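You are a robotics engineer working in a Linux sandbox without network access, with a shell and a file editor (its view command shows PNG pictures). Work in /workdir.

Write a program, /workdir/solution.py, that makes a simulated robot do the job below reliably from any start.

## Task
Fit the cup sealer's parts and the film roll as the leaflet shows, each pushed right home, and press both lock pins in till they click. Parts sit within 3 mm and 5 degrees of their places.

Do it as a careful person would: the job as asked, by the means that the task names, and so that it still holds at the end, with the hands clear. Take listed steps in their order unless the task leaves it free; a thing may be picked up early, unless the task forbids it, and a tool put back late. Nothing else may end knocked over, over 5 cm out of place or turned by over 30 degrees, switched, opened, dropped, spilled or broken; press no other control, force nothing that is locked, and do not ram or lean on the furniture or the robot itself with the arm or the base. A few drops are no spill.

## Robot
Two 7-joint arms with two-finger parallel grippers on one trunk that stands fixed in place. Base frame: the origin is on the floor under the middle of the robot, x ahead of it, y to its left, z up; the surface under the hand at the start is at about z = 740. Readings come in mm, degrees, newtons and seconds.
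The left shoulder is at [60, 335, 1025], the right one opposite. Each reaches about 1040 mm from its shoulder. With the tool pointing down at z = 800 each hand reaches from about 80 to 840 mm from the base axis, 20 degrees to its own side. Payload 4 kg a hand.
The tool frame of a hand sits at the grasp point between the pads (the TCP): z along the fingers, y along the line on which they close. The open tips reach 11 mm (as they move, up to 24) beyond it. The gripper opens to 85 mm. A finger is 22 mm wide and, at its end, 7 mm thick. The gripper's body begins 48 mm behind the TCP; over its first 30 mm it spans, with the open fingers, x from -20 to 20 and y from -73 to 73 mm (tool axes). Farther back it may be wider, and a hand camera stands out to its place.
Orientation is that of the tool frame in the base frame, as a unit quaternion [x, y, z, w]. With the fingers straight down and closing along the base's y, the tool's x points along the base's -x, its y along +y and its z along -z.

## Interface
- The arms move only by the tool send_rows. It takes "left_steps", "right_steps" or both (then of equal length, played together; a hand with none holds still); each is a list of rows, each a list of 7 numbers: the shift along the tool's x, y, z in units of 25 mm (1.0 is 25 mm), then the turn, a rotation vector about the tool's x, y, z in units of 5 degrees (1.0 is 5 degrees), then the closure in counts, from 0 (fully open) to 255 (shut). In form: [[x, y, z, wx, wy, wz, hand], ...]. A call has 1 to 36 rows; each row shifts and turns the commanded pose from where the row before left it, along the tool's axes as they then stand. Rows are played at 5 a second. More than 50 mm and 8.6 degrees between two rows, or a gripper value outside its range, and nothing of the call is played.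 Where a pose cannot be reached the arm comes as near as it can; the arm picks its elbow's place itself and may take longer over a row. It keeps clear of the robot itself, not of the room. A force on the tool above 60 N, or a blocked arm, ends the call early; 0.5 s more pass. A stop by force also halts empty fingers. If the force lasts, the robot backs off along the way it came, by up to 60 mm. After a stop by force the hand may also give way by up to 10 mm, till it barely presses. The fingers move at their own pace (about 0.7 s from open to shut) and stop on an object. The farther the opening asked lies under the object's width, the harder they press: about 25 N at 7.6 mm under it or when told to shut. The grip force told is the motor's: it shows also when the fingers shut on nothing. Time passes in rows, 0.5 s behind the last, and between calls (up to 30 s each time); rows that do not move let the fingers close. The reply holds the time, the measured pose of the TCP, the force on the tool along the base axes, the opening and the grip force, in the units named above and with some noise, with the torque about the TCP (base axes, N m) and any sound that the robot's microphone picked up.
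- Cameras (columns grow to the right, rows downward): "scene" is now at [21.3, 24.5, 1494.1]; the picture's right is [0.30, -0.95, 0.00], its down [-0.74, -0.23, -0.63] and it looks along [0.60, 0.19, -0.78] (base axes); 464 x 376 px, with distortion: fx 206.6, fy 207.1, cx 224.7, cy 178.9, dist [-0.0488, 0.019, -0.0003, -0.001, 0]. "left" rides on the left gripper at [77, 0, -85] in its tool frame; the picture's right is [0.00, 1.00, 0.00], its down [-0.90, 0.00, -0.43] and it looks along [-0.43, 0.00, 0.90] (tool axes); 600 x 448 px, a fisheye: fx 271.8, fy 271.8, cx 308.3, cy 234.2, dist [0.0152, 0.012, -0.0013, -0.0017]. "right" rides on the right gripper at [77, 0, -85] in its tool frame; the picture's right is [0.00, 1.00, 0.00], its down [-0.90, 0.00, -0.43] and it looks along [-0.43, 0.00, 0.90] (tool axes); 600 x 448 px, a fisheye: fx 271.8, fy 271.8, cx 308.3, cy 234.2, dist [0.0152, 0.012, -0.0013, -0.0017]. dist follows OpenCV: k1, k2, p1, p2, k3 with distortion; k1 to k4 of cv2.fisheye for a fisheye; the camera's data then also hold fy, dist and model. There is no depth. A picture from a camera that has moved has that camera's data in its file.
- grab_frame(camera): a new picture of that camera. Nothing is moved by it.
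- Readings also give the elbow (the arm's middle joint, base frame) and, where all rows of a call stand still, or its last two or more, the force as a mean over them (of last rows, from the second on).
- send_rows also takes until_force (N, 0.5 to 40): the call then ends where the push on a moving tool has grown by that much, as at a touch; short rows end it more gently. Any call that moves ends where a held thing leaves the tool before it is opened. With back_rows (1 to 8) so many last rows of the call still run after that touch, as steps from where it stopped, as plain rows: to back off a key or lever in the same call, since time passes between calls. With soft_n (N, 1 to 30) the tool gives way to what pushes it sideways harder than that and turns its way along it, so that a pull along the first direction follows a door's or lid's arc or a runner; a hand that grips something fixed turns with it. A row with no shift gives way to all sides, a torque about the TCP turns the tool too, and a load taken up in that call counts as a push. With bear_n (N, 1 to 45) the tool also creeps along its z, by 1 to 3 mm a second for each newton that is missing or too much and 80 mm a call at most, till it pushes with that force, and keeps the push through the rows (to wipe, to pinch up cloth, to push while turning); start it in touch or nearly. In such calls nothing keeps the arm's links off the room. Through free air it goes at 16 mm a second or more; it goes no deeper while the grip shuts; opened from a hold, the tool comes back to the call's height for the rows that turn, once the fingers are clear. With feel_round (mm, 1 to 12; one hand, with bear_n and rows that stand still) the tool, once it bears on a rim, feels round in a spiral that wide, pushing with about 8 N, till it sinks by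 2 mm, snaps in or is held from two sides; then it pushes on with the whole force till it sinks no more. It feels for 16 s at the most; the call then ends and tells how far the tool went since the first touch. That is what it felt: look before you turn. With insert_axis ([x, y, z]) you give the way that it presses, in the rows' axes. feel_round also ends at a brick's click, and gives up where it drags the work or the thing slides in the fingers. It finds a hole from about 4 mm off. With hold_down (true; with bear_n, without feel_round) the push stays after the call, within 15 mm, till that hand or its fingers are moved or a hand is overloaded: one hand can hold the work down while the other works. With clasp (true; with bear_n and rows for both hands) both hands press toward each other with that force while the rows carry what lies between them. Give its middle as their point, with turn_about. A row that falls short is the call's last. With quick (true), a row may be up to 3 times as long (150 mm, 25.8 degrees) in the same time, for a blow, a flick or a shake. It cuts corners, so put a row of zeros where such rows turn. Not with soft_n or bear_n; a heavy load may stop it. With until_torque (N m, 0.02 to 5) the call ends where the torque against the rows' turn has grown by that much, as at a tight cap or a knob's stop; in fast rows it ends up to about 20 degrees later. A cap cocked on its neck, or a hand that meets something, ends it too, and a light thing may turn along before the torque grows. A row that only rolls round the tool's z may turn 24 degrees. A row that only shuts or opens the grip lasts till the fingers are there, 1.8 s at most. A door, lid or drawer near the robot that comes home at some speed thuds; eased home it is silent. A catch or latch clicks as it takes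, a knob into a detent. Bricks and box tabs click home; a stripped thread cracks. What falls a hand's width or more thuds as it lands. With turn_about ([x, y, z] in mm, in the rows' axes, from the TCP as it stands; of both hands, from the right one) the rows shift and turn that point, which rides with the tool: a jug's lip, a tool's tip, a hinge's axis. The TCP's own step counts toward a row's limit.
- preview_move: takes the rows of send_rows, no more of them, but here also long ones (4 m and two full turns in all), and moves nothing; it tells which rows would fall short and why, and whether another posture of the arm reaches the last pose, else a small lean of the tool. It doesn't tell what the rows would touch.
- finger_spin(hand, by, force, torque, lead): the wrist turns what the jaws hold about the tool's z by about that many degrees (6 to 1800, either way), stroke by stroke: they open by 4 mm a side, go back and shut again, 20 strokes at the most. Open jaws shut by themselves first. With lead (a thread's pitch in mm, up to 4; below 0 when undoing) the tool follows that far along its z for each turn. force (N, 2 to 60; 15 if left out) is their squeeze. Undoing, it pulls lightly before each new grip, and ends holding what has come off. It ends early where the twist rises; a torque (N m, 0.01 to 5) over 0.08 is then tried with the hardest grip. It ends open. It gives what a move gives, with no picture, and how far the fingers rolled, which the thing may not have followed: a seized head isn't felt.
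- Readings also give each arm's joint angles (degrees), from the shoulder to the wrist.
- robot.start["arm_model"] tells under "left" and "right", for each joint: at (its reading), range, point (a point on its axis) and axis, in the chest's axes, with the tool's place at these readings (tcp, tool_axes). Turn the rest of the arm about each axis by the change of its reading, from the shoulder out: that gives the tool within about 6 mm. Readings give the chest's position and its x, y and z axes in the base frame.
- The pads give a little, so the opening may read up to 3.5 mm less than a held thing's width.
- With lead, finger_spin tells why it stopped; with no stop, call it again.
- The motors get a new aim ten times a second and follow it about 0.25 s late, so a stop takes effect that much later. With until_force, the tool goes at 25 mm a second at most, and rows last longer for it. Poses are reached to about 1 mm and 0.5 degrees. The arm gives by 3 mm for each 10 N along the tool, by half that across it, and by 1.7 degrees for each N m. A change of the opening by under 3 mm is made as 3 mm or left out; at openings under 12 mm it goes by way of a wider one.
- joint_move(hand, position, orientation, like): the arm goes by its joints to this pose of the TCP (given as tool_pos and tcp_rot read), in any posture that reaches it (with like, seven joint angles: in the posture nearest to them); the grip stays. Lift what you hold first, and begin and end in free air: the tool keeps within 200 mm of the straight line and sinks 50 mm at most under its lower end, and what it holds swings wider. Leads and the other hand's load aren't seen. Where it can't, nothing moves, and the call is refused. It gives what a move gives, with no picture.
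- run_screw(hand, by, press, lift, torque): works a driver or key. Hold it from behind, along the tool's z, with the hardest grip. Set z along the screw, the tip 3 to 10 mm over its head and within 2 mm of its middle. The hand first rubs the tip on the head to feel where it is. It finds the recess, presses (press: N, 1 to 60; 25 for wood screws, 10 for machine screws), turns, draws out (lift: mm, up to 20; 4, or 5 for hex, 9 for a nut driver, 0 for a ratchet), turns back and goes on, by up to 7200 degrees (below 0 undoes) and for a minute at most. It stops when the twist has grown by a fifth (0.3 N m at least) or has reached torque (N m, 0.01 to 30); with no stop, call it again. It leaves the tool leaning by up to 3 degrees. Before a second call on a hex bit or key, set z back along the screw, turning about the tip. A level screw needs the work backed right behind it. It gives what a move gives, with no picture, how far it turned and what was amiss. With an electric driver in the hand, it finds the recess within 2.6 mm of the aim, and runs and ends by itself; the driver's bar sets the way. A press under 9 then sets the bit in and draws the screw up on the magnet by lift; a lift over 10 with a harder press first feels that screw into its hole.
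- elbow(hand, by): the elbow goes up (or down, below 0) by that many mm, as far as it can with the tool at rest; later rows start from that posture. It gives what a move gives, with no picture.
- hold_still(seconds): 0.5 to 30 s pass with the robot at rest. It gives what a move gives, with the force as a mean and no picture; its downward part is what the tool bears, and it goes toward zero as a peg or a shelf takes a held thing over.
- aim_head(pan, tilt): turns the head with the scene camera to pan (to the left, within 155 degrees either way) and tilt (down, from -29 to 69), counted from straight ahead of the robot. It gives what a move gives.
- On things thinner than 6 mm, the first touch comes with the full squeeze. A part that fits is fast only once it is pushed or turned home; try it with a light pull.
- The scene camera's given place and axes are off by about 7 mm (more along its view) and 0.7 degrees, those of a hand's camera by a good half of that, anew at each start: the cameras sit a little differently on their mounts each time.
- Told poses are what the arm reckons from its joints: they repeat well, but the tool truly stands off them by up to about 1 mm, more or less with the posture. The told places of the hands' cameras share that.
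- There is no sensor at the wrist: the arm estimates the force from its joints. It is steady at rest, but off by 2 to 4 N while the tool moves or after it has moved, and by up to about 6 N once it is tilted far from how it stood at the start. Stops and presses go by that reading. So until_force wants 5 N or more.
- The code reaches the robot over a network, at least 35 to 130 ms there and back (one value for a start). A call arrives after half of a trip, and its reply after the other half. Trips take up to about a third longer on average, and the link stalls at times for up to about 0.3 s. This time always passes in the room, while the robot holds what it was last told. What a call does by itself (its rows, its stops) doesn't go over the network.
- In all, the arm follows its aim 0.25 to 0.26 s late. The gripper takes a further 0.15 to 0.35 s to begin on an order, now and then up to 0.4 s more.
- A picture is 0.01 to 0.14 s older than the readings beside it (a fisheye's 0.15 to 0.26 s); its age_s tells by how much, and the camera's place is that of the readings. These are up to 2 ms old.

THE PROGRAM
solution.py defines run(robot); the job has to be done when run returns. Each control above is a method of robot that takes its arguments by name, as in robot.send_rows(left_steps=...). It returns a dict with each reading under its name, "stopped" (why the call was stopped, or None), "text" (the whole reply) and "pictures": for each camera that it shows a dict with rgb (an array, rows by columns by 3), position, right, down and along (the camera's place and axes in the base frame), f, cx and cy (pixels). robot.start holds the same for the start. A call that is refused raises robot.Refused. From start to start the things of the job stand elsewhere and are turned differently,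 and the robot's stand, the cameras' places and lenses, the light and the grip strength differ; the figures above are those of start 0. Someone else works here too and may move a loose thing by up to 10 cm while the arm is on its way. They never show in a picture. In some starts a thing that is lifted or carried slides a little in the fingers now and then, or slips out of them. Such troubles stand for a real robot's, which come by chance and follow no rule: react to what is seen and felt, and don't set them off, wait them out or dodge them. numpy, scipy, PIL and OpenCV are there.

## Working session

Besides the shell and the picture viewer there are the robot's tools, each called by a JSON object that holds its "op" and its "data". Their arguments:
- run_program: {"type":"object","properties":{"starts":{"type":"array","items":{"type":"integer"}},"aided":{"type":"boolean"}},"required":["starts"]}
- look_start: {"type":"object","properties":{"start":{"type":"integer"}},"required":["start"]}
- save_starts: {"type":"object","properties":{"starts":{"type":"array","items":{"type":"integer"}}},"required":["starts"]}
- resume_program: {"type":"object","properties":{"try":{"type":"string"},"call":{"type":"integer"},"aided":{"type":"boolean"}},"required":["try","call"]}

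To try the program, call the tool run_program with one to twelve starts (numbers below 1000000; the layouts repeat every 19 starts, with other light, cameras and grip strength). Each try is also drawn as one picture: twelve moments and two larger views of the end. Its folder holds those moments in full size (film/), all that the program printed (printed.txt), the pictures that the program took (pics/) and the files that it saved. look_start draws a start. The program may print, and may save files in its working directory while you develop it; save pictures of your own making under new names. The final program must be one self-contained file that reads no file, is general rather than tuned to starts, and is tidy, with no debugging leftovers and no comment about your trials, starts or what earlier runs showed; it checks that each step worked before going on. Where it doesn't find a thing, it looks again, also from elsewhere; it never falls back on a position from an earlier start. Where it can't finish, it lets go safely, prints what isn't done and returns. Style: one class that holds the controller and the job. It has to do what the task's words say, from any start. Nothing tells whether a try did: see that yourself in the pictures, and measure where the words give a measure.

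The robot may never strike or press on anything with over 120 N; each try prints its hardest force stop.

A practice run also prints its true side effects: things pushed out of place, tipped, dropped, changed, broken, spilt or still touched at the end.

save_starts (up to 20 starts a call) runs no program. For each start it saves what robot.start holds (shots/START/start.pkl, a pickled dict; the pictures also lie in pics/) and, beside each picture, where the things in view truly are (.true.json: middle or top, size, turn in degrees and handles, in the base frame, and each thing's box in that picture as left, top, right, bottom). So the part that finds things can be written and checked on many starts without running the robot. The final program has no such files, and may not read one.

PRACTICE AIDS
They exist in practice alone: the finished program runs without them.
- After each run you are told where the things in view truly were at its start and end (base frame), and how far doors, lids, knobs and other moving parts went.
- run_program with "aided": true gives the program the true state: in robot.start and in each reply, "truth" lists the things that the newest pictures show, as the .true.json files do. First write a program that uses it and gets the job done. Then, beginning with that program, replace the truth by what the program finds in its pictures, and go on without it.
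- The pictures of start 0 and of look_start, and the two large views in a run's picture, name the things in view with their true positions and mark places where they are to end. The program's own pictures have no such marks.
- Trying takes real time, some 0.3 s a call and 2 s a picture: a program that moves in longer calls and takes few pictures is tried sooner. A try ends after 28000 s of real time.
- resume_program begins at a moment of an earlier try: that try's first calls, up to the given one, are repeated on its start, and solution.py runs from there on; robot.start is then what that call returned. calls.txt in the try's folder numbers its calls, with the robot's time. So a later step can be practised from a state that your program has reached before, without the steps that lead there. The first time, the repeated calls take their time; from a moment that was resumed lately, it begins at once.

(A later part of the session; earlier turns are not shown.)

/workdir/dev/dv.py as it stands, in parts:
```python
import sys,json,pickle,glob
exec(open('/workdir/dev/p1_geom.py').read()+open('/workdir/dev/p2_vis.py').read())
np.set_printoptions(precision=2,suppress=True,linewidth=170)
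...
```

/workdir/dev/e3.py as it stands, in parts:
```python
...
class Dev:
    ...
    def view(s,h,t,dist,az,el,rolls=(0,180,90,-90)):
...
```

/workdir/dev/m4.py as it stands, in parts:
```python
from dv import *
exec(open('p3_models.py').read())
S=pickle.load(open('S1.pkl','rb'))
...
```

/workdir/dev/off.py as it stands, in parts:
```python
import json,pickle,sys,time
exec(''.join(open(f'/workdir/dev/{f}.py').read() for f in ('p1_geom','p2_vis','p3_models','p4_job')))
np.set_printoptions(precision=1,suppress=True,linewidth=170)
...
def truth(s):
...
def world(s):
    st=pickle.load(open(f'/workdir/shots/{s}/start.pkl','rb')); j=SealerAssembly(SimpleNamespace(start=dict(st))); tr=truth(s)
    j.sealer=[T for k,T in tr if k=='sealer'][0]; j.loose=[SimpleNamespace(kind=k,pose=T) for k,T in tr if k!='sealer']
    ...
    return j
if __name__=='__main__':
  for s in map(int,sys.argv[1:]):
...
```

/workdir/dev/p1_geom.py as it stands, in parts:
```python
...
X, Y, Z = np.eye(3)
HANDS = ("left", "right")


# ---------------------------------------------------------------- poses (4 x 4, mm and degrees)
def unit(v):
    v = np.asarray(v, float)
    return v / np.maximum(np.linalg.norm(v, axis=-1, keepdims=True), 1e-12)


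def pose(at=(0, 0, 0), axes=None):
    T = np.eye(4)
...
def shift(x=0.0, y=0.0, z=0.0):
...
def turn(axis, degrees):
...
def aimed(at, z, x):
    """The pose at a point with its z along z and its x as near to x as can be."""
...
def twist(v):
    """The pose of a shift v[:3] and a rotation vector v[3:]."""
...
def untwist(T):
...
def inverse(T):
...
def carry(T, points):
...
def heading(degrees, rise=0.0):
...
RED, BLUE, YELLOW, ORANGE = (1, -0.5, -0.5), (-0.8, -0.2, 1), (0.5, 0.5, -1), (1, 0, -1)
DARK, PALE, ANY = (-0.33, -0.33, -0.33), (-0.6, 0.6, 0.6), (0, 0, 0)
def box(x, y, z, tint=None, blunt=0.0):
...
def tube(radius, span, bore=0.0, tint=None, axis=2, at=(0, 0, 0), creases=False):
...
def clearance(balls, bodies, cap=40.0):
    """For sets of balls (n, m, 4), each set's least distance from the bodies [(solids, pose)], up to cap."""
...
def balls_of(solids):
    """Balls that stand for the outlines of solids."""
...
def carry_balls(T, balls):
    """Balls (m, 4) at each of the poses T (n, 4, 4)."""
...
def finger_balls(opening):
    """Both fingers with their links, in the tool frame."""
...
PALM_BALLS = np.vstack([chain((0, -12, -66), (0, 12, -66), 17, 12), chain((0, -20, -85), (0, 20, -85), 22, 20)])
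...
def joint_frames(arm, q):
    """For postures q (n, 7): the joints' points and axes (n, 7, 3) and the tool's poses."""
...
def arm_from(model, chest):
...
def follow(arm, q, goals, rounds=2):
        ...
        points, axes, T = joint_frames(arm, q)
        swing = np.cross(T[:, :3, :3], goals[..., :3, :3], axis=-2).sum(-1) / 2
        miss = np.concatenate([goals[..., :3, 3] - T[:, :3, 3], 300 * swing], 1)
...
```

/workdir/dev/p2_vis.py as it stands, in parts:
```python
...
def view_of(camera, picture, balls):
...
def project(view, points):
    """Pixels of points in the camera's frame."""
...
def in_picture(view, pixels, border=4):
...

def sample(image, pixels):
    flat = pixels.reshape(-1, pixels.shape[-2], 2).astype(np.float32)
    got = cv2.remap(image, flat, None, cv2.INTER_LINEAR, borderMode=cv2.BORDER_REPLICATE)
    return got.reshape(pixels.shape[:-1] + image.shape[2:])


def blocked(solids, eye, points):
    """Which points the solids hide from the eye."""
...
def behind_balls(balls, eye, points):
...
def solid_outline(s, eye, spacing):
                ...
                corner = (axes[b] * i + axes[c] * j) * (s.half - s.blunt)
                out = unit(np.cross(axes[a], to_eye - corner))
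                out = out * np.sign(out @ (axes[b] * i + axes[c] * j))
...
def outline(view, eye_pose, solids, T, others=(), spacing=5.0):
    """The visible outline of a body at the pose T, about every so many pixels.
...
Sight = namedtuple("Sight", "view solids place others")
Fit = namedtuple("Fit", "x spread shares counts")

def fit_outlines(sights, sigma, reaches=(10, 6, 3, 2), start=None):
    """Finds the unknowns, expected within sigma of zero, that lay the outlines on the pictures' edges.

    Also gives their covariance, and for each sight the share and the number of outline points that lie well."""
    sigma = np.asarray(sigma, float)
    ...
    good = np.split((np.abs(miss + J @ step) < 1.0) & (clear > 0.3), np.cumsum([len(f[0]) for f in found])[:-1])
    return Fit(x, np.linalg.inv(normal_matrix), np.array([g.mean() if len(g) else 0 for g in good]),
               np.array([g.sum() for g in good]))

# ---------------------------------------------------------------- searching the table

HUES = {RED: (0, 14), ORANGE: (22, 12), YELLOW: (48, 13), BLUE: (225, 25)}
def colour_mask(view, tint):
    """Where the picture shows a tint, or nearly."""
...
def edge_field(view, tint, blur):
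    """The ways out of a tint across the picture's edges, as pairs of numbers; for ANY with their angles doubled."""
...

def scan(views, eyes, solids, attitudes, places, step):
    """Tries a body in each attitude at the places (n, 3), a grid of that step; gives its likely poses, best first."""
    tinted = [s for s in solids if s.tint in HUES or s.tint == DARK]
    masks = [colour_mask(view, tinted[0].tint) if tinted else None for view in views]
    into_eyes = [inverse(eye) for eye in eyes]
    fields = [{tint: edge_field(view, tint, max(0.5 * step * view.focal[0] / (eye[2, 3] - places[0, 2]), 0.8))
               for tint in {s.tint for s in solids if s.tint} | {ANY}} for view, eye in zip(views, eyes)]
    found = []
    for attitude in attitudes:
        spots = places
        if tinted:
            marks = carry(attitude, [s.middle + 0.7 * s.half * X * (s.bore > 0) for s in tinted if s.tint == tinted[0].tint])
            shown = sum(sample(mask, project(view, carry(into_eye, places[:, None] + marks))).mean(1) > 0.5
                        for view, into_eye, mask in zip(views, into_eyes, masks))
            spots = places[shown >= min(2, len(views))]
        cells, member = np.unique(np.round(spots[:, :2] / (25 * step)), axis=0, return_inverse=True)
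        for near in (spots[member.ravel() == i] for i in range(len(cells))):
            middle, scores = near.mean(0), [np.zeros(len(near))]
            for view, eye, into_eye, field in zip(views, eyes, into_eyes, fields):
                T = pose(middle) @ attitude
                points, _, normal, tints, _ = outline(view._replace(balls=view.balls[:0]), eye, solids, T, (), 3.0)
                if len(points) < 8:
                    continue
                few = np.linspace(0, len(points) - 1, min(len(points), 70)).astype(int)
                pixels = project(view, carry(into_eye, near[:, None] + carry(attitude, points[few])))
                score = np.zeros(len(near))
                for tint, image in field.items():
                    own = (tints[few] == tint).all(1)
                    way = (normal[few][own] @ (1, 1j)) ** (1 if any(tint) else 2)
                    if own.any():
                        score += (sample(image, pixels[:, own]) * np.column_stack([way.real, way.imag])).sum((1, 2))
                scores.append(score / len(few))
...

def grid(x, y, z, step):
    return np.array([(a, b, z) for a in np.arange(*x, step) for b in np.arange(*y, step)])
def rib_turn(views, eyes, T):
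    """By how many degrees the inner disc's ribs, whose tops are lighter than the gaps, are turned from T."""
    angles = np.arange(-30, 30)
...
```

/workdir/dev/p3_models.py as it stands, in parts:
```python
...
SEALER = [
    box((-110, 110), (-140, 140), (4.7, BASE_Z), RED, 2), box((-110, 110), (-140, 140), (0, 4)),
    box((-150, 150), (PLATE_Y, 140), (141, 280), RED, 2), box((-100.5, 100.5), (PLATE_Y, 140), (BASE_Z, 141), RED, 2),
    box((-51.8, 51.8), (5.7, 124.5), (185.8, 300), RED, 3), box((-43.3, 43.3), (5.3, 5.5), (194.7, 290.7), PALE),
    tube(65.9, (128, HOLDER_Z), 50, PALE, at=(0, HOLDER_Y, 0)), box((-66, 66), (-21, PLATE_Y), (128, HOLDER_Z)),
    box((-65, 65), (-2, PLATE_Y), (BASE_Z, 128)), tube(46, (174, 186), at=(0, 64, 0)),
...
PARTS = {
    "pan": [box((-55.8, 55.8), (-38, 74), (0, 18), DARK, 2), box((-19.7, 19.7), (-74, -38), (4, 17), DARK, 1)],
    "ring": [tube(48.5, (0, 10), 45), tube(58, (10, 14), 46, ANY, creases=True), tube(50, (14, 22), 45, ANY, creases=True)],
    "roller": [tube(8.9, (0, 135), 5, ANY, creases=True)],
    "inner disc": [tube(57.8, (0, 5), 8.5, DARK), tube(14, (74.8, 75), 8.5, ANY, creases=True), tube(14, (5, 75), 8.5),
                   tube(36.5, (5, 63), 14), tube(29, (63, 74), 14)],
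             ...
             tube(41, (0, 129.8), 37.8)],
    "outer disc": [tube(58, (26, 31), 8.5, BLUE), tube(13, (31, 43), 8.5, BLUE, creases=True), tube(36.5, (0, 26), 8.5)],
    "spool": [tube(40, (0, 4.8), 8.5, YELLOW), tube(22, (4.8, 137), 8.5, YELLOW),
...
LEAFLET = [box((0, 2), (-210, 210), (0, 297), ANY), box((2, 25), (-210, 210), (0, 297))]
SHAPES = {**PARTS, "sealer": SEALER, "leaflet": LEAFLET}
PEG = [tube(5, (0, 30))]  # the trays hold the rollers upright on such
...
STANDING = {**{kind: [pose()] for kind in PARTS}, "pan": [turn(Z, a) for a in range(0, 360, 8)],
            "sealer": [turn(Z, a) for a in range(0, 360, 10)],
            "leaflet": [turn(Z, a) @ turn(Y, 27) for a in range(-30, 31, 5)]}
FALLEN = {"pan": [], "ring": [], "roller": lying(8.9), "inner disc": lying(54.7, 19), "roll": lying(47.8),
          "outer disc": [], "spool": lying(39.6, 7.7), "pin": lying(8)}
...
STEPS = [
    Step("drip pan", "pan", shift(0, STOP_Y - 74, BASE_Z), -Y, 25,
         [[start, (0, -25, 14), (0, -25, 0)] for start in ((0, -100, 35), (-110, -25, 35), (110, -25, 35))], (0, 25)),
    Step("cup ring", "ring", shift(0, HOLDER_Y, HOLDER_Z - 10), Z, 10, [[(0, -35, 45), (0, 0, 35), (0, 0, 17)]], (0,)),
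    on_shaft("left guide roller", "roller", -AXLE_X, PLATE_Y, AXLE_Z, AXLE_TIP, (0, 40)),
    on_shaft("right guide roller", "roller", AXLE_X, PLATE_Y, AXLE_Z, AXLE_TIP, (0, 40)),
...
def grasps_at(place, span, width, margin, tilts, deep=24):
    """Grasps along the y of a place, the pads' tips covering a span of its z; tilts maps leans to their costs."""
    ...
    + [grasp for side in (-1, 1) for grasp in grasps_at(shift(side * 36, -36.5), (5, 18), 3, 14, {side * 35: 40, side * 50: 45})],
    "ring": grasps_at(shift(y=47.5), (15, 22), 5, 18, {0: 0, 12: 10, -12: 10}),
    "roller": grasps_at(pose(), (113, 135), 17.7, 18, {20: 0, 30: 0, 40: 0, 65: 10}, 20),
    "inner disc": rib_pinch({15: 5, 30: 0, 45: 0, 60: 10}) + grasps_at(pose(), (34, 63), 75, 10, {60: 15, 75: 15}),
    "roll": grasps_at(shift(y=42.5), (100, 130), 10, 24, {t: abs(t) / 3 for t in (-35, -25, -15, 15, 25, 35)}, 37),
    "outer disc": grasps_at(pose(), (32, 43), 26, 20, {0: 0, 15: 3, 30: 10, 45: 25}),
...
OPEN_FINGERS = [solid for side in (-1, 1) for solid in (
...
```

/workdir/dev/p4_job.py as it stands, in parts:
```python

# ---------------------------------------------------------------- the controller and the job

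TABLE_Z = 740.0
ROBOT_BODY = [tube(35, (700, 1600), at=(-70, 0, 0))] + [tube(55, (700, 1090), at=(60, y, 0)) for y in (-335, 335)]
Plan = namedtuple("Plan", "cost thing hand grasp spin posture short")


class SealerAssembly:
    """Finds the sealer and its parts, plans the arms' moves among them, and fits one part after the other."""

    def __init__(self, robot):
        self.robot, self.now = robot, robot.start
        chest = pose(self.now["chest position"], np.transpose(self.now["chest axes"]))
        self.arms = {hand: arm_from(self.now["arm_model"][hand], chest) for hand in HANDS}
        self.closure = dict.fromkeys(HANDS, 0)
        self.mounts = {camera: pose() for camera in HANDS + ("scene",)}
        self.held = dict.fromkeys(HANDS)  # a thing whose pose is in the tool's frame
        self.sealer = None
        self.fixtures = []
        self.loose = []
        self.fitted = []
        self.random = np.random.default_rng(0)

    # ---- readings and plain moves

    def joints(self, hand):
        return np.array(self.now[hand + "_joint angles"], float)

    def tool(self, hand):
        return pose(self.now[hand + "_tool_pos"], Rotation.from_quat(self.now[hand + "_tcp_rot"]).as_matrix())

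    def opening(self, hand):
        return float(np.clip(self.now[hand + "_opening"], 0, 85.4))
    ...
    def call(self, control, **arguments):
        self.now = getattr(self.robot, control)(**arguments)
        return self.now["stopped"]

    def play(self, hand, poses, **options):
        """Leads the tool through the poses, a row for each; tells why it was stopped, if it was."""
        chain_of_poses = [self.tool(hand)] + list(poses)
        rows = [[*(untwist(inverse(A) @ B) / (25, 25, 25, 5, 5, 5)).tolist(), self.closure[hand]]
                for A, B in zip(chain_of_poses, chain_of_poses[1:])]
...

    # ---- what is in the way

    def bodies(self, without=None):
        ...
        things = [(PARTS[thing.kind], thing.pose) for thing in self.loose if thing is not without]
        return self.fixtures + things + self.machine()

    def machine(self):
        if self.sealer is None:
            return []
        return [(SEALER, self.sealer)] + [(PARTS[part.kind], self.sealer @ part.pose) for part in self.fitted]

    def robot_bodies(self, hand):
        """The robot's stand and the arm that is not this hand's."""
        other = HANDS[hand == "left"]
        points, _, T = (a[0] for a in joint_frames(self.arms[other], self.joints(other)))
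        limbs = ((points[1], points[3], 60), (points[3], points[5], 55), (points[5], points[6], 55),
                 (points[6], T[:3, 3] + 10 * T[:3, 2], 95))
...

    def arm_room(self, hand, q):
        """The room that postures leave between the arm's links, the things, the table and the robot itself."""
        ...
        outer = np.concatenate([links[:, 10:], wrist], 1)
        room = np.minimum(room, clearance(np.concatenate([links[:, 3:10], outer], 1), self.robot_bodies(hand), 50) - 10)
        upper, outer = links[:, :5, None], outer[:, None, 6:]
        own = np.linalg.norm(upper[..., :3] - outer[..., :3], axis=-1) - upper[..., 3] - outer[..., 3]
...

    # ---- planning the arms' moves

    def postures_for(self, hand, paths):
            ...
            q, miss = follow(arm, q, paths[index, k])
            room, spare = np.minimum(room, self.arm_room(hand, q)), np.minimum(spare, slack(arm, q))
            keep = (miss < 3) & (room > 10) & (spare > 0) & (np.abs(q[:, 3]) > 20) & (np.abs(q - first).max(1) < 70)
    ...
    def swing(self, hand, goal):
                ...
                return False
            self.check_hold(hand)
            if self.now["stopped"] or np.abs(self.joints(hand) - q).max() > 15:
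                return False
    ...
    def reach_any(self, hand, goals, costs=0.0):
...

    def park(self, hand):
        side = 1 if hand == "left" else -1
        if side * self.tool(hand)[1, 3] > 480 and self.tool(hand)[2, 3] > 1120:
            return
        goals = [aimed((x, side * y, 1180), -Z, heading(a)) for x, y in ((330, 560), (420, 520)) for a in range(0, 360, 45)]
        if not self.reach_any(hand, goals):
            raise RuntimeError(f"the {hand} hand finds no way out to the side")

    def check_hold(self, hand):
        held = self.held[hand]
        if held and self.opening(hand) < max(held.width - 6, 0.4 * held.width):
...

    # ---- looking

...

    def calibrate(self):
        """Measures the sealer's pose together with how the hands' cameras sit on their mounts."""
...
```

```bash
cd /workdir/dev; python - <<'E'
s=open('p3_models.py').read()
s=s.replace('''grasps_at(shift(y=47.5), (15, 22), 5, 18,''','''grasps_at(shift(y=46.8), (15, 22), 6.4, 17,''')
s=s.replace('''grasps_at(shift(y=42.5), (100, 130), 10, 24,''','''grasps_at(shift(y=41.2), (100, 130), 13.2, 21,''')
open('p3_models.py','w').write(s)
old=open('p4_old.py').read()
def part(a,b): return old[old.index(a):old.index(b)]
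head='''

# ---------------------------------------------------------------- the controller and the job

TABLE_Z = 740.0
TABLE = ((190, 930), (-620, 640))
ROBOT_BODY = [tube(35, (700, 1600), at=(-70, 0, 0))] + [tube(55, (700, 1090), at=(60, y, 0)) for y in (-335, 335)]
HIGH = 1215.0  # hands at this height clear all that stands on the table
OVERVIEWS = ((390, 350), (300, 160), (450, 520), (500, 240))
Plan = namedtuple("Plan", "cost thing hand grasp spin posture way short")


class SealerAssembly:
    """Finds the sealer and its parts, plans the arms' moves among them, and fits one part after the other."""

    def __init__(self, robot):
        self.robot, self.now = robot, robot.start
        chest = pose(self.now["chest position"], np.transpose(self.now["chest axes"]))
        self.arms = {hand: arm_from(self.now["arm_model"][hand], chest) for hand in HANDS}
        self.closure = dict.fromkeys(HANDS, 0)
        self.parked = {hand: self.joints(hand) for hand in HANDS}
        self.first_views = {camera: self.view_at(camera, taken) for camera, taken in self.now["pictures"].items()}
        self.told_mounts = {hand: inverse(self.tool(hand)) @ self.first_views[hand].pose for hand in HANDS}
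        self.mounts = {camera: pose() for camera in HANDS + ("scene",)}  # from the cameras' told poses to their true ones
        self.held = dict.fromkeys(HANDS)  # a thing with its pose in the tool's frame
        self.sealer = None
        self.fixtures = []
        self.loose = []
        self.fitted = {}  # for a step's name, its part with its pose in the sealer's frame
        self.random = np.random.default_rng(0)

'''
moves=part("    # ---- readings and plain moves","    # ---- what is in the way")
moves=moves.replace('''        self.now = getattr(self.robot, control)(**arguments)
        return self.now["stopped"]
''','''        self.now = getattr(self.robot, control)(**arguments)
        for hand, held in self.held.items():
            if held and self.opening(hand) < max(held.width - 5, 0.45 * held.width):
                self.held[hand] = None
                raise RuntimeError(f"the {held.kind} slipped out of the {hand} hand")
        return self.now["stopped"]
''')
way=part("    # ---- what is in the way","    # ---- planning the arms' moves")
way=way.replace('''[(PARTS[part.kind], self.sealer @ part.pose) for part in self.fitted]''','''[(PARTS[part.kind], self.sealer @ part.pose)
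                                          for part in self.fitted.values() if part is not without]''')
way=way.replace("def machine(self):","def machine(self, without=None):").replace("things + self.machine()","things + self.machine(without)")
way=way.replace('''    def robot_bodies(self, hand):
        """The robot's stand and the arm that is not this hand's."""
        other = HANDS[hand == "left"]
        points, _, T = (a[0] for a in joint_frames(self.arms[other], self.joints(other)))
''','''    def robot_bodies(self, hand, parked=False):
        """The robot's stand and the arm that is not this hand's, where it is or where it parks."""
        other = HANDS[hand == "left"]
        points, _, T = (a[0] for a in joint_frames(self.arms[other], self.parked[other] if parked else self.joints(other)))
''')
way=way.replace("def arm_room(self, hand, q):","def arm_room(self, hand, q, parked=False):")
way=way.replace('''        room = np.minimum(room, clearance(np.concatenate([links[:, 3:10], outer], 1), self.robot_bodies(hand), 50) - 10)
''','''        robot = self.robot_bodies(hand, parked)
        room = np.minimum(room, clearance(np.concatenate([links[:, 3:10], outer], 1), robot, 50) - 10)
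''')
plan=part("    # ---- planning the arms' moves","    def park(self, hand):")
plan=plan.replace("self.arm_room(hand, q)), np.minimum(spare","self.arm_room(hand, q, True)), np.minimum(spare").replace("            self.check_hold(hand)\n","")
plan+='''    def park(self, hand):
        """Takes a hand up and out to its side."""
        side = 1 if hand == "left" else -1
        if side * self.tool(hand)[1, 3] < 480 or self.tool(hand)[2, 3] < HIGH - 20:
            goals = [aimed((x, side * y, HIGH), -Z, heading(a)) for x, y in ((330, 560), (420, 520)) for a in range(0, 360, 45)]
            if not self.reach_any(hand, goals):
                raise RuntimeError(f"the {hand} hand finds no way out to the side")
        self.parked[hand] = self.joints(hand)

'''
look=part("    # ---- looking","    def calibrate(self):")
open('p4_job.py','w').write(head+moves+way+plan+look.rstrip('\n')+'\n')
E
cat > p5_find.py <<'E'

    def overview(self, spot):
        """A picture of the table by each hand, from high above a spot on its side."""
        views = []
        for hand, side in zip(HANDS, (1, -1)):
            goals = [aimed((spot[0] - back, side * spot[1], HIGH), heading(0, rise), -X) for back in (0, 60) for rise in (-80, -90)]
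            if self.reach_any(hand, goals, (0, 15, 20, 30)):
                views.append(self.picture(hand))
            self.park(hand)
        return views

    # ---- finding things

    def survey(self):
        """Finds the sealer, the leaflet and the parts, and measures how the hands' cameras sit."""
        views, spots = [self.first_views[hand] for hand in HANDS], list(OVERVIEWS)
        self.fixtures = [([box(*TABLE, (TABLE_Z, HIGH - 70))], pose())]
        for hand in HANDS:
            self.nudge(hand, Z * max(HIGH - self.tool(hand)[2, 3], 0), 20)
        leaflet = None
        while spots and (self.sealer is None or leaflet is None):
            views += self.overview(spots.pop(0))
            self.find_sealer(views)
            if self.sealer is not None:
                leaflet = next(iter(self.find("leaflet", views, STANDING["leaflet"], 10)), None)
        if self.sealer is None:
            raise RuntimeError("the sealer is not to be seen")
        leaflets = [(LEAFLET, leaflet.pose)] if leaflet else []
        self.fixtures = leaflets + [([box(*TABLE, (TABLE_Z, TABLE_Z + 155))], pose())]
        self.sealer, self.mounts, _ = self.fit_mounts(views + self.circle_sealer(), self.sealer)
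        self.fixtures = leaflets
        self.find_parts(views)
        while spots and self.missing():
            views += self.overview(spots.pop(0))
            self.find_parts(views)
        self.pegs = [(PEG, thing.pose) for thing in self.loose if thing.kind == "roller" and thing.pose[2, 2] > 0.9]

    def find_sealer(self, views):
        everything = views + [self.first_views["scene"]]
        poses = scan(everything, [view.pose for view in everything], SEALER, STANDING["sealer"],
                     grid((280, 850), (-400, 400), TABLE_Z, 12), 12)
        fits = [self.fit_mounts(views, T) for T in distinct(poses, 3, 25, 40)]
        if fits and max(fit[2] for fit in fits) > 0.45:
            self.sealer, self.mounts, _ = max(fits, key=lambda fit: fit[2])

    def circle_sealer(self):
        """Near pictures of the sealer by each hand, from several sides and with the camera turned various ways."""
        views, middle = [], carry(self.sealer, (0, -10, 170))
        front = np.clip(np.degrees(np.arctan2(-self.sealer[1, 1], -self.sealer[0, 1])) % 360, 120, 240)
        for hand, side in zip(HANDS, (1, -1)):
            for azimuth, rise, distance, rolls in ((front - 30 * side, 65, 330, range(0, 360, 45)), (front, 45, 300, (90, 270)),
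                                                   (front - 60 * side, 30, 280, (0, 180))):
                views.append(self.view_from(hand, middle, heading(azimuth, rise), distance, rolls))
            self.park(hand)
        return [view for view in views if view]

    def fit_mounts(self, views, sealer):
        """The sealer's pose and the cameras' mounts that fit pictures taken with open fingers, and how well."""
        def mount(x, camera):
            return twist(x[6:12] if camera == "left" else x[12:18])

        sights = [Sight(v, SEALER, lambda x, v=v: (v.pose @ mount(x, v.camera), sealer @ twist(x[:6])), ()) for v in views]
        sigma = [12, 12, 2, 0.03, 0.03, 5] + 2 * [4, 4, 4, 0.5, 0.5, 0.5]
        fit = fit_outlines(sights, sigma, (14, 12, 8, 5, 3))
        sights += [Sight(v._replace(balls=v.balls[:0]), OPEN_FINGERS,
                         lambda x, v=v: (self.told_mounts[v.camera] @ mount(x, v.camera), pose()), ()) for v in views]
        fit = fit_outlines(sights, sigma, (8, 5, 3, 2, 2), fit.x)
        mounts = {**self.mounts, **{hand: mount(fit.x, hand) for hand in HANDS}}
        return sealer @ twist(fit.x[:6]), mounts, agreement(fit, slice(len(views)))

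    def missing(self):
        """The kinds of the parts whose whereabouts are not known, once for each part."""
        kinds = [step.kind for step in STEPS]
        for thing in self.loose + list(self.fitted.values()) + [held for held in self.held.values() if held]:
            kinds.remove(thing.kind)
        return kinds

    def find_parts(self, views, area=TABLE):
        """Adds the missing parts that the pictures show to the loose ones; the plainest are sought first."""
        for attitudes in (STANDING, FALLEN):
            for kind in ("spool", "outer disc", "pan", "inner disc", "pin", "roll", "ring", "roller"):
                if kind in self.missing() and attitudes[kind]:
                    for thing in self.find(kind, views, attitudes[kind], 3 if kind in ("pin", "roller") else 4, area):
                        if kind in self.missing() and not self.overlaps(thing):
                            self.loose.append(thing)

    def overlaps(self, thing):
        return self.tool_room(balls_of(SHAPES[thing.kind]), thing.pose[None], self.bodies(), 0)[0] < -5

    def find(self, kind, views, attitudes, step, area=TABLE):
        """The things of a kind that the pictures show in one of the attitudes, the clearest first."""
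        places = grid(*area, TABLE_Z + 3, step)
        places = places[clearance(np.insert(places + 8 * Z, 3, 0, 1)[:, None], self.bodies()) > 0]
        poses = scan(views, [self.eye(view) for view in views], SHAPES[kind], attitudes, places, step)
        found = []
        for T in distinct([T for T in poses[:60] if not self.overlaps(SimpleNamespace(kind=kind, pose=T))], 6, 14, 45):
            thing = SimpleNamespace(kind=kind, pose=T)
            thing.pose, fit = self.refine(thing, views, (6, 4, 3, 2))
            if agreement(fit) > 0.5:
                found.append((agreement(fit), thing))
        return [thing for _, thing in sorted(found, key=lambda entry: -entry[0])]

    def refine(self, thing, views, reaches):
        """Fits a thing that rests on the table to the pictures; gives its pose and the fit."""
        def place(x):
            return pose(thing.pose[:3, 3]) @ twist(x) @ pose(axes=thing.pose[:3, :3])

        others = self.bodies(thing)
        sights = [Sight(v, SHAPES[thing.kind], lambda x, v=v: (self.eye(v), place(x)), others) for v in views]
        turns = thing.kind == "pan" or thing.pose[2, 2] < 0.95
        fit = fit_outlines(sights, (8, 8, 2.5, 0.4, 0.4, 6 if turns else 0.01), reaches)
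        T = place(fit.x)
        if thing.kind == "inner disc" and not turns:
            T = T @ turn(Z, rib_turn(views, [self.eye(view) for view in views], T))
        return T, fit
E
python - <<'E'
s=open('/workdir/dev/p2_vis.py').read()
s=s.replace('''Fit = namedtuple("Fit", "x spread shares counts")''','''Fit = namedtuple("Fit", "x hits points")''')
s=s.replace('''    Also gives their covariance, and for each sight the share and the number of outline points that lie well."""''','''    Also tells for each sight how many outline points then lie on edges, and how many there are."""''')
a=s.index("    return Fit(x, np.linalg.inv"); b=s.index("# ---------------------------------------------------------------- searching")
s=s[:a]+'''    return Fit(x, np.array([g.sum() for g in good]), np.array([len(g) for g in good]))


def agreement(fit, sights=slice(None)):
    """The share of the outline that lies on edges; a short outline counts for less."""
    return fit.hits[sights].sum() / (fit.points[sights].sum() + 4)


'''+s[b:]
s=s.replace('''def grid(x, y, z, step):''','''def distinct(poses, count, distance, degrees):
    """The first poses that differ from those before them by a distance or a turn."""
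    kept = []
    for T in poses:
        steps = [untwist(inverse(K) @ T) for K in kept]
        if all(np.linalg.norm(v[:3]) > distance or np.linalg.norm(v[3:]) > degrees for v in steps):
            kept.append(T)
        if len(kept) == count:
            break
    return kept


def grid(x, y, z, step):''')
open('/workdir/dev/p2_vis.py','w').write(s)
E
cat > mk.sh <<'E'
#!/bin/bash
cd /workdir/dev; cat p1_geom.py p2_vis.py p3_models.py p4_job.py p5_find.py p6_fit.py "$@" > ../solution.py; python -m py_compile ../solution.py && rm -rf ../__pycache__
E
touch p6_fit.py; sed -i "s/('p1_geom','p2_vis','p3_models','p4_job')/('p1_geom','p2_vis','p3_models','p4_job','p5_find','p6_fit')/" off.py
cat > t_det.py <<'E'
from off import *
import glob
def yaw(T): return np.degrees(np.arctan2(T[1,0],T[0,0]))
def load_view(j,png):
    d=json.load(open(png[:-3]+'json')); d['rgb']=cv2.imread(png)[:,:,::-1]; cam=png[:-4].split('_')[-1]
    v=view_of(cam,d,np.zeros((0,4))); tool=v.pose@inverse(j.told_mounts[cam])
    return v._replace(balls=carry_balls(tool[None],np.vstack([finger_balls(85),PALM_BALLS])+(0,0,0,2))[0])
class J(SealerAssembly):
    def refine(s,t,v,r):
        T,f=super().refine(t,v,r); s.cands.append((t.kind,T,agreement(f),f.points.sum())); return T,f
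    def fit_mounts(s,v,T):
        r=super().fit_mounts(v,T); s.ms.append(round(r[2],2)); return r
if __name__=='__main__':
  for s in map(int,sys.argv[1:]):
    st=pickle.load(open(f'/workdir/shots/{s}/start.pkl','rb')); j=J(SimpleNamespace(start=dict(st))); j.cands=[]; j.ms=[]; tr=truth(s)
    vs=[j.first_views[h] for h in HANDS]+[load_view(j,p) for p in sorted(glob.glob(f'/workdir/runs/009_start{s}/pics/*_left.png'))[2:]][-1:]
    t=time.time(); j.find_sealer(vs); S=[T for k,T in tr if k=='sealer'][0]
    if j.sealer is None: print(s,'NO SEALER',j.ms); continue
    t1=time.time(); lf=j.find('leaflet',vs,STANDING['leaflet'],10)
    if lf: j.fixtures=[(LEAFLET,lf[0].pose)]
    t2=time.time(); j.find_parts(vs)
    print(s,len(vs),'sealer',j.ms,untwist(inverse(S)@j.sealer)[[0,1,2,5]],'leaflet',[round(c[2],2) for c in j.cands if c[0]=='leaflet'],lf and (carry(lf[0].pose,(0,0,148)),yaw(lf[0].pose).round()),f'{t1-t:.0f}+{t2-t1:.0f}+{time.time()-t2:.0f}s','MISSING' if j.missing() else '',*j.missing())
    out=[]
    for k in PARTS:
        err=lambda T:min(np.linalg.norm(T[:3,3]-U[:3,3]) for kk,U in tr if kk==k)
        good=[c for c in j.cands if c[0]==k and err(c[1])<10]; bad=[c[2] for c in j.cands if c[0]==k and err(c[1])>=10]
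        out.append(f"{k[:5]} "+'/'.join(f'{err(t.pose):.0f}mm' for t in j.loose if t.kind==k)+' '+'/'.join(f'{c[2]:.2f}' for c in good[:2])+f' x{max(bad+[0]):.2f}')
        if k=='inner disc': out[-1]+=''.join(f' rib{(yaw(t.pose)-[yaw(U) for kk,U in tr if kk==k][0]+30)%60-30:.0f}' for t in j.loose if t.kind==k)
    print('    ',' | '.join(out))
E
export OMP_NUM_THREADS=1 OPENBLAS_NUM_THREADS=1; (python t_det.py 0 1 2 > /tmp/o1 2>&1 & python t_det.py 5 9 17 > /tmp/o2 2>&1; wait); cat /tmp/o1 /tmp/o2
```

```text
Traceback (most recent call last):
  File "/workdir/dev/t_det.py", line 21, in <module>
    t2=time.time(); j.find_parts(vs)
                    ~~~~~~~~~~~~^^^^
  File "<string>", line 1087, in find_parts
  File "<string>", line 1098, in find
  File "<string>", line 536, in scan
  File "<string>", line 536, in <genexpr>
  File "<string>", line 339, in sample
cv2.error: OpenCV(4.12.0) /io/opencv/modules/imgproc/src/imgwarp.cpp:1713: error: (-215:Assertion failed) dst.cols < SHRT_MAX && dst.rows < SHRT_MAX && src.cols < SHRT_MAX && src.rows < SHRT_MAX in function 'remap'

Traceback (most recent call last):
  File "/workdir/dev/t_det.py", line 21, in <module>
    t2=time.time(); j.find_parts(vs)
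                    ~~~~~~~~~~~~^^^^
  File "<string>", line 1087, in find_parts
  File "<string>", line 1098, in find
  File "<string>", line 536, in scan
  File "<string>", line 536, in <genexpr>
  File "<string>", line 339, in sample
cv2.error: OpenCV(4.12.0) /io/opencv/modules/imgproc/src/imgwarp.cpp:1713: error: (-215:Assertion failed) dst.cols < SHRT_MAX && dst.rows < SHRT_MAX && src.cols < SHRT_MAX && src.rows < SHRT_MAX in function 'remap'
```

```bash
cd /workdir/dev; python - <<'E'
s=open('p2_vis.py').read()
a=s.index("def sample(image"); b=s.index("def blocked(")
s=s[:a]+'''def sample(image, pixels):
    flat = np.resize(pixels.astype(np.float32), (pixels.size // 2000 + 1, 1000, 2))
    got = cv2.remap(image, flat, None, cv2.INTER_LINEAR, borderMode=cv2.BORDER_REPLICATE)
    return got.reshape((-1,) + image.shape[2:])[:pixels.size // 2].reshape(pixels.shape[:-1] + image.shape[2:])


'''+s[b:]
a=s.index("def scan("); b=s.index("def distinct(")
s=s[:a]+'''def scan(views, eyes, solids, attitudes, places, step):
    """Tries a body in each attitude at the places (n, 3), a grid of that step; gives its likely poses, best first."""
    into_eyes, needed = [inverse(eye) for eye in eyes], min(2, len(views))
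    for tinted in [s for s in solids if s.tint in HUES or s.tint == DARK][:1]:
        mark = tinted.middle + 0.7 * tinted.half * X * (tinted.bore > 0)
        attitudes = [pose(-carry(T, mark) * (1, 1, 0)) @ T for T in attitudes]
        shown = [sample(colour_mask(view, tinted.tint), project(view, carry(into_eye, places + carry(attitudes[0], mark))))
                 for view, into_eye in zip(views, into_eyes)]
        places = places[np.sum(shown, 0) > needed - 0.5]
    fields = [{tint: edge_field(view, tint, max(0.5 * step * view.focal[0] / (eye[2, 3] - TABLE_Z), 0.8))
               for tint in {s.tint for s in solids if s.tint} | {ANY}} for view, eye in zip(views, eyes)]
    cells, member = np.unique(np.round(places[:, :2] / max(20 * step, 80)), axis=0, return_inverse=True)
    found = []
    for near, attitude in ((places[member.ravel() == i], T) for i in range(len(cells)) for T in attitudes):
        total, seen = np.zeros(len(near)), 0
        for view, eye, into_eye, field in zip(views, eyes, into_eyes, fields):
            points, _, normal, tints, _ = outline(view._replace(balls=view.balls[:0]), eye, solids,
                                                  pose(near.mean(0)) @ attitude, (), 3.0)
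            if len(points) < 8:
                continue
            few, seen = np.linspace(0, len(points) - 1, min(len(points), 60)).astype(int), seen + 1
            pixels = project(view, carry(into_eye, near[:, None] + carry(attitude, points[few])))
            for tint, image in field.items():
                own = (tints[few] == tint).all(1)
                way = (normal[few][own] @ (1, 1j)) ** (1 if any(tint) else 2)
                total += (sample(image, pixels[:, own]) * np.column_stack([way.real, way.imag])).sum((1, 2)) / len(few)
        found += [(total[i] / max(seen, needed), pose(near[i]) @ attitude) for i in np.argsort(-total)[:4]]
    return [T for _, T in sorted(found, key=lambda entry: -entry[0])]


'''+s[b:]
open('p2_vis.py','w').write(s)
s=open('p1_geom.py').read()
s=s.replace('HANDS = ("left", "right")\n','HANDS = ("left", "right")\nTABLE_Z = 740.0\n'); open('p1_geom.py','w').write(s)
s=open('p4_job.py').read(); s=s.replace("TABLE_Z = 740.0\n",""); open('p4_job.py','w').write(s)
E
export OMP_NUM_THREADS=1 OPENBLAS_NUM_THREADS=1; (python t_det.py 0 1 2 > /tmp/o1 2>&1 & python t_det.py 5 9 17 > /tmp/o2 2>&1; wait); cat /tmp/o1 /tmp/o2
```

```text
0 3 sealer [np.float64(0.72), np.float64(0.72), np.float64(0.28)] [-0.7  0.2 -0.7 -0.4] leaflet [np.float64(0.15), np.float64(0.68), np.float64(0.75), np.float64(0.14), np.float64(0.18), np.float64(0.45)] (array([658.2, 495.2, 873.6]), np.float64(0.0)) 27+5+69s MISSING spool
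     pan 1mm 0.91 x0.77 | ring 2mm 0.76 x0.49 | rolle 4mm/3mm 0.83/0.79 x0.41 | inner 1mm 0.82 x0.26 rib-0 | roll 1mm 0.65 x0.19 | outer 1mm 0.71/0.70 x0.04 | spool   x0.05 | pin 4mm/3mm 0.52/0.67 x0.19
1 3 sealer [np.float64(0.75), np.float64(0.33), np.float64(0.28)] [ 2.4 -5.6  3.5  0.1] leaflet [np.float64(0.74), np.float64(0.42), np.float64(0.66), np.float64(0.37), np.float64(0.11), np.float64(0.11)] (array([665.7, 383. , 876.6]), np.float64(-0.0)) 30+5+72s MISSING pin
     pan 7mm 0.94 x0.79 | ring 7mm 0.68 x0.45 | rolle 7mm/7mm 0.75/0.80 x0.48 | inner 7mm 0.76 x0.29 rib-0 | roll 8mm 0.67 x0.42 | outer 7mm 0.56 x0.13 | spool 8mm 0.71/0.71 x0.08 | pin 8mm 0.46/0.58 x0.49
2 3 sealer [np.float64(0.7), np.float64(0.31), np.float64(0.24)] [ 0.5 -0.9 -0.7  0. ] leaflet [np.float64(0.84), np.float64(0.5), np.float64(0.26), np.float64(0.49), np.float64(0.2), np.float64(0.18)] (array([786.3, 479.7, 875.8]), np.float64(0.0)) 21+5+78s MISSING pin pin
     pan 3mm 0.85 x0.74 | ring 2mm 0.58 x0.46 | rolle 3mm/3mm 0.84/0.81 x0.51 | inner 2mm 0.68 x0.31 rib-0 | roll 2mm 0.67/0.34 x0.27 | outer 2mm 0.74 x0.11 | spool 2mm 0.71 x0.16 | pin  0.48/0.44 x0.36
5 3 sealer [np.float64(0.77), np.float64(0.31), np.float64(0.26)] [ 1.1 -1.7 -0.3 -0.3] leaflet [np.float64(0.77), np.float64(0.75), np.float64(0.59), np.float64(0.43), np.float64(0.46), np.float64(0.67)] (array([657.4, 443.5, 874.2]), np.float64(-0.0)) 28+5+72s 
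     pan 3mm 0.92 x0.81 | ring 4mm 0.70 x0.42 | rolle 4mm/4mm 0.80/0.82 x0.00 | inner 2mm 0.78 x0.20 rib-0 | roll 1mm 0.66 x0.40 | outer 2mm 0.75/0.76 x0.03 | spool 4mm 0.70 x0.21 | pin 4mm/4mm 0.64/0.52 x0.25
9 3 sealer [np.float64(0.7), np.float64(0.2), np.float64(0.17)] [-5.3  0.6  3.9  0.1] leaflet [np.float64(0.12), np.float64(0.13), np.float64(0.16), np.float64(0.12), np.float64(0.13), np.float64(0.11)] [] 29+6+73s MISSING pin pin
     pan 5mm 0.82 x0.65 | ring 5mm 0.67 x0.48 | rolle 5mm/5mm 0.76/0.73 x0.60 | inner 4mm 0.69 x0.25 rib0 | roll 6mm 0.65 x0.35 | outer 6mm 0.57 x0.13 | spool 5mm 0.61 x0.29 | pin  0.47/0.50 x0.36
17 2 sealer [np.float64(0.56), np.float64(0.16), np.float64(0.15)] [-0.2 -0.6 -0.7  0.1] leaflet [np.float64(0.22), np.float64(0.25), np.float64(0.77), np.float64(0.15), np.float64(0.14), np.float64(0.27)] (array([725.8, 392.4, 875.1]), np.float64(3.0)) 14+4+35s MISSING ring pin pin
     pan 1mm 0.76 x0.65 | ring  0.49 x0.39 | rolle 3mm/3mm 0.81/0.79 x0.45 | inner 3mm 0.57 x0.24 rib0 | roll 3mm 0.62/0.48 x0.38 | outer 5mm 0.58 x0.10 | spool 6mm 0.60 x0.28 | pin  0.38/0.48 x0.35
```

```bash
cd /workdir/dev; python - <<'E'
s=open('p2_vis.py').read()
s=s.replace("places = places[np.sum(shown, 0) > needed - 0.5]","places = places[np.sum(shown, 0) > (needed if tinted.tint == DARK else 1) - 0.5]")
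open('p2_vis.py','w').write(s)
E
cat > /tmp/prof.py <<'E'
import sys,cProfile,pstats; sys.path.insert(0,'/workdir/dev')
from t_det import *
s=5
st=pickle.load(open(f'/workdir/shots/{s}/start.pkl','rb')); j=J(SimpleNamespace(start=dict(st))); j.cands=[]; j.ms=[]
vs=[j.first_views[h] for h in HANDS]+[load_view(j,p) for p in sorted(glob.glob(f'/workdir/runs/009_start{s}/pics/*_left.png'))[2:]][-1:]
of=j.find
def f(kind,*a):
    t=time.time(); r=of(kind,*a); print(kind,len(a[1]),round(time.time()-t,1)); return r
j.find=f
p=cProfile.Profile(); p.enable(); j.find_sealer(vs); j.find_parts(vs); p.disable(); pstats.Stats(p).sort_stats('cumtime').print_stats(22)
E
export OMP_NUM_THREADS=1 OPENBLAS_NUM_THREADS=1; python /tmp/prof.py | cut -c1-130 | grep -v "^$"
```

```text
spool 1 1.5
outer disc 1 1.2
pan 45 79.9
inner disc 1 3.7
pin 1 1.4
roll 1 5.1
ring 1 5.9
roller 1 4.2
         107439792 function calls (107436864 primitive calls) in 167.400 seconds
   Ordered by: cumulative time
   List reduced from 314 to 22 due to restriction <22>
   ncalls  tottime  percall  cumtime  percall filename:lineno(function)
        9    7.777    0.864  157.179   17.464 <string>:525(scan)
    23205   10.550    0.000  130.904    0.006 <string>:413(outline)
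        1    0.000    0.000  102.909  102.909 <string>:1075(find_parts)
        8    0.013    0.002  102.877   12.860 /tmp/prof.py:7(f)
        8    0.027    0.003  102.864   12.858 <string>:1087(find)
   529788   15.359    0.000   64.739    0.000 <string>:376(solid_outline)
        1    0.003    0.003   64.492   64.492 <string>:1035(find_sealer)
    26013    4.610    0.000   12.145    0.000 <string>:344(blocked)
   121420    9.301    0.000   11.151    0.000 <string>:312(project)
  1181974    9.703    0.000    9.703    0.000 {method 'reduce' of 'numpy.ufunc' objects}
   482518    2.601    0.000    7.780    0.000 <string>:17(unit)
       54    0.106    0.002    7.328    0.136 <string>:465(fit_outlines)
    48888    0.459    0.000    6.396    0.000 <string>:338(sample)
   404205    3.834    0.000    4.638    0.000 <string>:378(spread)
       48    0.001    0.000    4.561    0.095 /workdir/dev/t_det.py:9(refine)
```

```bash
cd /workdir/dev; python - <<'E'
import re
s=open('p1_geom.py').read()
s=s.replace('''def pose(at=(0, 0, 0), axes=None):''','''def cross(a, b):
    """As numpy's, but quicker for few vectors."""
    a, b = np.asarray(a), np.asarray(b)
    return a.take((1, 2, 0), -1) * b.take((2, 0, 1), -1) - a.take((2, 0, 1), -1) * b.take((1, 2, 0), -1)


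def pose(at=(0, 0, 0), axes=None):''')
s=s.replace("np.linalg.norm(v, axis=-1, keepdims=True), 1e-12)","np.sqrt((v * v).sum(-1, keepdims=True)), 1e-12)")
s=s.replace("np.cross(T[:, :3, :3], goals[..., :3, :3], axis=-2).sum(-1) / 2","cross(T[:, :3, :3].swapaxes(-1, -2), goals[..., :3, :3].swapaxes(-1, -2)).sum(-2) / 2")
s=s.replace("np.cross(","cross(")
open('p1_geom.py','w').write(s)
s=open('p2_vis.py').read().replace("np.cross(","cross(")
s=s.replace("places[:, :2] / max(20 * step, 80))","places[:, :2] / (80 if len(attitudes) == 1 else 240))")
s=s.replace('''        shown = [sample(colour_mask(view, tinted.tint), project(view, carry(into_eye, places + carry(attitudes[0], mark))))
                 for view, into_eye in zip(views, into_eyes)]
        places = places[np.sum(shown, 0) > (needed if tinted.tint == DARK else 1) - 0.5]
''','''        shown = np.zeros(len(places))
        for view, into_eye in zip(views, into_eyes):
            marks = places + carry(attitudes[0], mark)
            pixels = project(view, carry(into_eye, marks))
            i = np.flatnonzero((sample(colour_mask(view, tinted.tint), pixels) > 0.5) & in_picture(view, pixels))
            shown[i] += ~behind_balls(view.balls, view.pose[:3, 3], marks[i])
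        places = places[shown >= (needed if tinted.tint == DARK else 1)]
''')
open('p2_vis.py','w').write(s)
s=open('p4_job.py').read().replace("np.cross(","cross("); open('p4_job.py','w').write(s)
s=open('p5_find.py').read()
s=s.replace("            if agreement(fit) > 0.5:","            if agreement(fit) > CLEAR.get(kind, 0.5):")
a=s.index("    def find_parts("); b=s.index("    def overlaps(")
s=s[:a]+'''    def find_parts(self, views, area=TABLE):
        """Adds the missing parts that the pictures show to the loose ones; the plainest are sought first."""
        for kind in ("spool", "outer disc", "pan", "inner disc", "pin", "roll", "ring", "roller"):
            found, step = [], 3 if kind in ("pin", "roller") else 4
            for attitudes in (STANDING[kind], FALLEN[kind]):
                if attitudes and sum(thing.clear > 0.6 for thing in found) < self.missing().count(kind):
                    found += self.find(kind, views, attitudes, step, area)
            for thing in sorted(found, key=lambda thing: -thing.clear):
                if kind in self.missing() and not self.overlaps(thing):
                    self.loose.append(thing)

'''+s[b:]
s=s.replace('''            if agreement(fit) > CLEAR.get(kind, 0.5):
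                found.append((agreement(fit), thing))
        return [thing for _, thing in sorted(found, key=lambda entry: -entry[0])]
''','''            thing.clear = agreement(fit)
            if thing.clear > (0.35 if SHAPES[kind][-1].tint in HUES else 0.52):
                found.append(thing)
        found.sort(key=lambda thing: -thing.clear)
        return [a for i, a in enumerate(found) if all(np.linalg.norm(a.pose[:3, 3] - b.pose[:3, 3]) > 12 for b in found[:i])]
''')
open('p5_find.py','w').write(s)
s=open('p3_models.py').read()
s=s.replace('''"outer disc": [tube(58, (26, 31), 8.5, BLUE), tube(13, (31, 43), 8.5, BLUE, creases=True), tube(36.5, (0, 26), 8.5)],''','''"outer disc": [tube(36.5, (0, 26), 8.5), tube(58, (26, 31), 8.5, BLUE), tube(13, (31, 43), 8.5, BLUE, creases=True)],''')
open('p3_models.py','w').write(s)
E
sed -i 's/s.ms.append(round(r\[2\],2))/s.ms.append(float(round(r[2],2)))/; s/\[round(c\[2\],2) for c in j.cands if c\[0\]==.leaflet.\]/np.array([c[2] for c in j.cands if c[0]=="leaflet"]).round(2).tolist()/' t_det.py
export OMP_NUM_THREADS=1 OPENBLAS_NUM_THREADS=1; (python t_det.py 0 1 2 3 4 > /tmp/o1 2>&1 & python t_det.py 6 7 8 10 11 > /tmp/o2 2>&1; wait); cat /tmp/o1 /tmp/o2
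```

```text
0 3 sealer [0.72, 0.28, 0.72] [-0.7  0.2 -0.7 -0.4] leaflet [0.75, 0.17, 0.2, 0.21, 0.45, 0.49] (array([658.2, 495.3, 873.5]), np.float64(0.0)) 31+4+32s 
     pan 1mm 0.91 x0.77 | ring 2mm 0.77 x0.49 | rolle 4mm/3mm 0.83/0.79 x0.41 | inner 1mm 0.82 x0.25 rib-0 | roll 1mm 0.65 x0.19 | outer 1mm 0.71/0.70 x0.00 | spool 3mm 0.70 x0.26 | pin 4mm/3mm 0.52/0.63 x0.32
1 3 sealer [0.75, 0.33, 0.27] [ 2.4 -5.6  3.5  0.1] leaflet [0.74, 0.66, 0.44, 0.45, 0.42, 0.49] (array([665.7, 383. , 876.6]), np.float64(-0.0)) 32+5+34s 
     pan 7mm 0.94 x0.79 | ring 7mm 0.68 x0.45 | rolle 7mm/7mm 0.75/0.80 x0.48 | inner 7mm 0.76 x0.29 rib-0 | roll 8mm 0.67 x0.42 | outer 7mm 0.56 x0.10 | spool 8mm 0.71 x0.27 | pin 8mm/7mm 0.46/0.58 x0.41
2 3 sealer [0.7, 0.31, 0.68] [ 0.5 -0.9 -0.7  0. ] leaflet [0.09, 0.4, 0.27, 0.83, 0.22, 0.49] (array([786.3, 479.6, 875.9]), np.float64(0.0)) 20+4+37s 
     pan 3mm 0.85 x0.73 | ring 2mm 0.58 x0.46 | rolle 3mm/3mm 0.84/0.81 x0.51 | inner 2mm 0.68 x0.33 rib-0 | roll 2mm 0.67 x0.34 | outer 2mm 0.74 x0.11 | spool 2mm 0.71 x0.15 | pin 3mm/5mm 0.44/0.48 x0.36
3 3 sealer [0.74, 0.31, 0.29] [ 0.1 -1.6 -0.5  0.4] leaflet [0.78, 0.77, 0.46, 0.78, 0.76, 0.42] (array([709. , 445.3, 873.1]), np.float64(-0.0)) 25+4+34s 
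     pan 3mm 0.90 x0.78 | ring 2mm 0.66 x0.46 | rolle 3mm/3mm 0.85/0.81 x0.34 | inner 3mm 0.71 x0.32 rib0 | roll 2mm 0.65 x0.30 | outer 2mm 0.68 x0.12 | spool 1mm 0.71 x0.13 | pin 5mm/5mm 0.41/0.40 x0.29
4 3 sealer [0.75, 0.34, 0.24] [-1.5 -7.6  0.1  0.6] leaflet [0.74, 0.42, 0.38, 0.38, 0.4, 0.26] (array([698.4, 447.2, 873.1]), np.float64(0.0)) 24+4+66s 
     pan 6mm 0.92 x0.78 | ring 5mm 0.59 x0.36 | rolle 6mm/6mm 0.83/0.83 x0.25 | inner 9mm 0.68 x0.19 rib1 | roll 8mm 0.60 x0.50 | outer 9mm 0.68/0.68 x0.12 | spool 6mm 0.75/0.73 x0.11 | pin 10mm/10mm 0.52 x0.62
6 3 sealer [0.67, 0.24, 0.25] [-0.2 -0.1 -0.6  0.5] leaflet [0.19, 0.15, 0.18, 0.2, 0.78, 0.2] (array([814.2, 494.5, 874.6]), np.float64(1.0)) 20+4+81s MISSING ring
     pan 6mm 0.66 x0.62 | ring  0.43 x0.43 | rolle 5mm/5mm 0.83/0.84 x0.43 | inner 3mm 0.58 x0.30 rib-0 | roll 689mm 0.58 x0.59 | outer 3mm 0.64 x0.09 | spool 5mm 0.69 x0.31 | pin 3mm/4mm 0.48/0.45 x0.38
7 3 sealer [0.76, 0.25, 0.25] [ 2.   1.4 -3.1 -0.5] leaflet [0.37, 0.41, 0.75, 0.22, 0.37, 0.18] (array([683.9, 445.4, 872.6]), np.float64(-1.0)) 32+5+67s MISSING pin
     pan 4mm 0.86 x0.78 | ring 5mm 0.72 x0.26 | rolle 3mm/3mm 0.83/0.86 x0.17 | inner 4mm 0.75 x0.21 rib0 | roll 4mm 0.59 x0.36 | outer 4mm 0.67/0.67 x0.12 | spool 2mm 0.71/0.72 x0.12 | pin 5mm 0.31/0.36 x0.35
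8 3 sealer [0.76, 0.32, 0.26] [-0.8  1.8 -3.4  0. ] leaflet [0.4, 0.42, 0.43, 0.6, 0.72, 0.73] (array([675.6, 360.6, 881.6]), np.float64(1.0)) 32+5+35s 
     pan 4mm 0.96 x0.80 | ring 4mm 0.72 x0.47 | rolle 3mm/3mm 0.85/0.78 x0.43 | inner 4mm 0.77 x0.35 rib0 | roll 4mm 0.75 x0.35 | outer 3mm 0.80/0.80 x0.09 | spool 2mm 0.69 x0.28 | pin 4mm/3mm 0.66/0.37 x0.32
10 3 sealer [0.77, 0.26, 0.32] [ 0.2 -0.7  0.4  0.5] leaflet [0.77, 0.15, 0.2, 0.29, 0.26, 0.22] (array([689.9, 444.3, 874.1]), np.float64(-5.0)) 32+4+34s 
     pan 2mm 0.85 x0.79 | ring 2mm 0.71 x0.46 | rolle 2mm/2mm 0.81/0.80 x0.00 | inner 1mm 0.79 x0.28 rib-0 | roll 1mm 0.66 x0.28 | outer 1mm 0.63 x0.12 | spool 1mm 0.69 x0.18 | pin 4mm/4mm 0.53/0.73 x0.40
11 3 sealer [0.69, 0.25, 0.16] [-2.2 -0.5 -0.2  0.2] leaflet [0.71, 0.73, 0.73, 0.35, 0.68, 0.36] (array([751.1, 462.7, 876. ]), np.float64(-5.0)) 29+4+43s 
     pan 3mm 0.81 x0.70 | ring 2mm 0.64 x0.42 | rolle 4mm/4mm 0.85/0.79 x0.45 | inner 3mm 0.58 x0.43 rib-1 | roll 2mm 0.64 x0.38 | outer 2mm 0.54 x0.10 | spool 6mm 0.76/0.76 x0.21 | pin 5mm/4mm 0.57/0.50 x0.33
```

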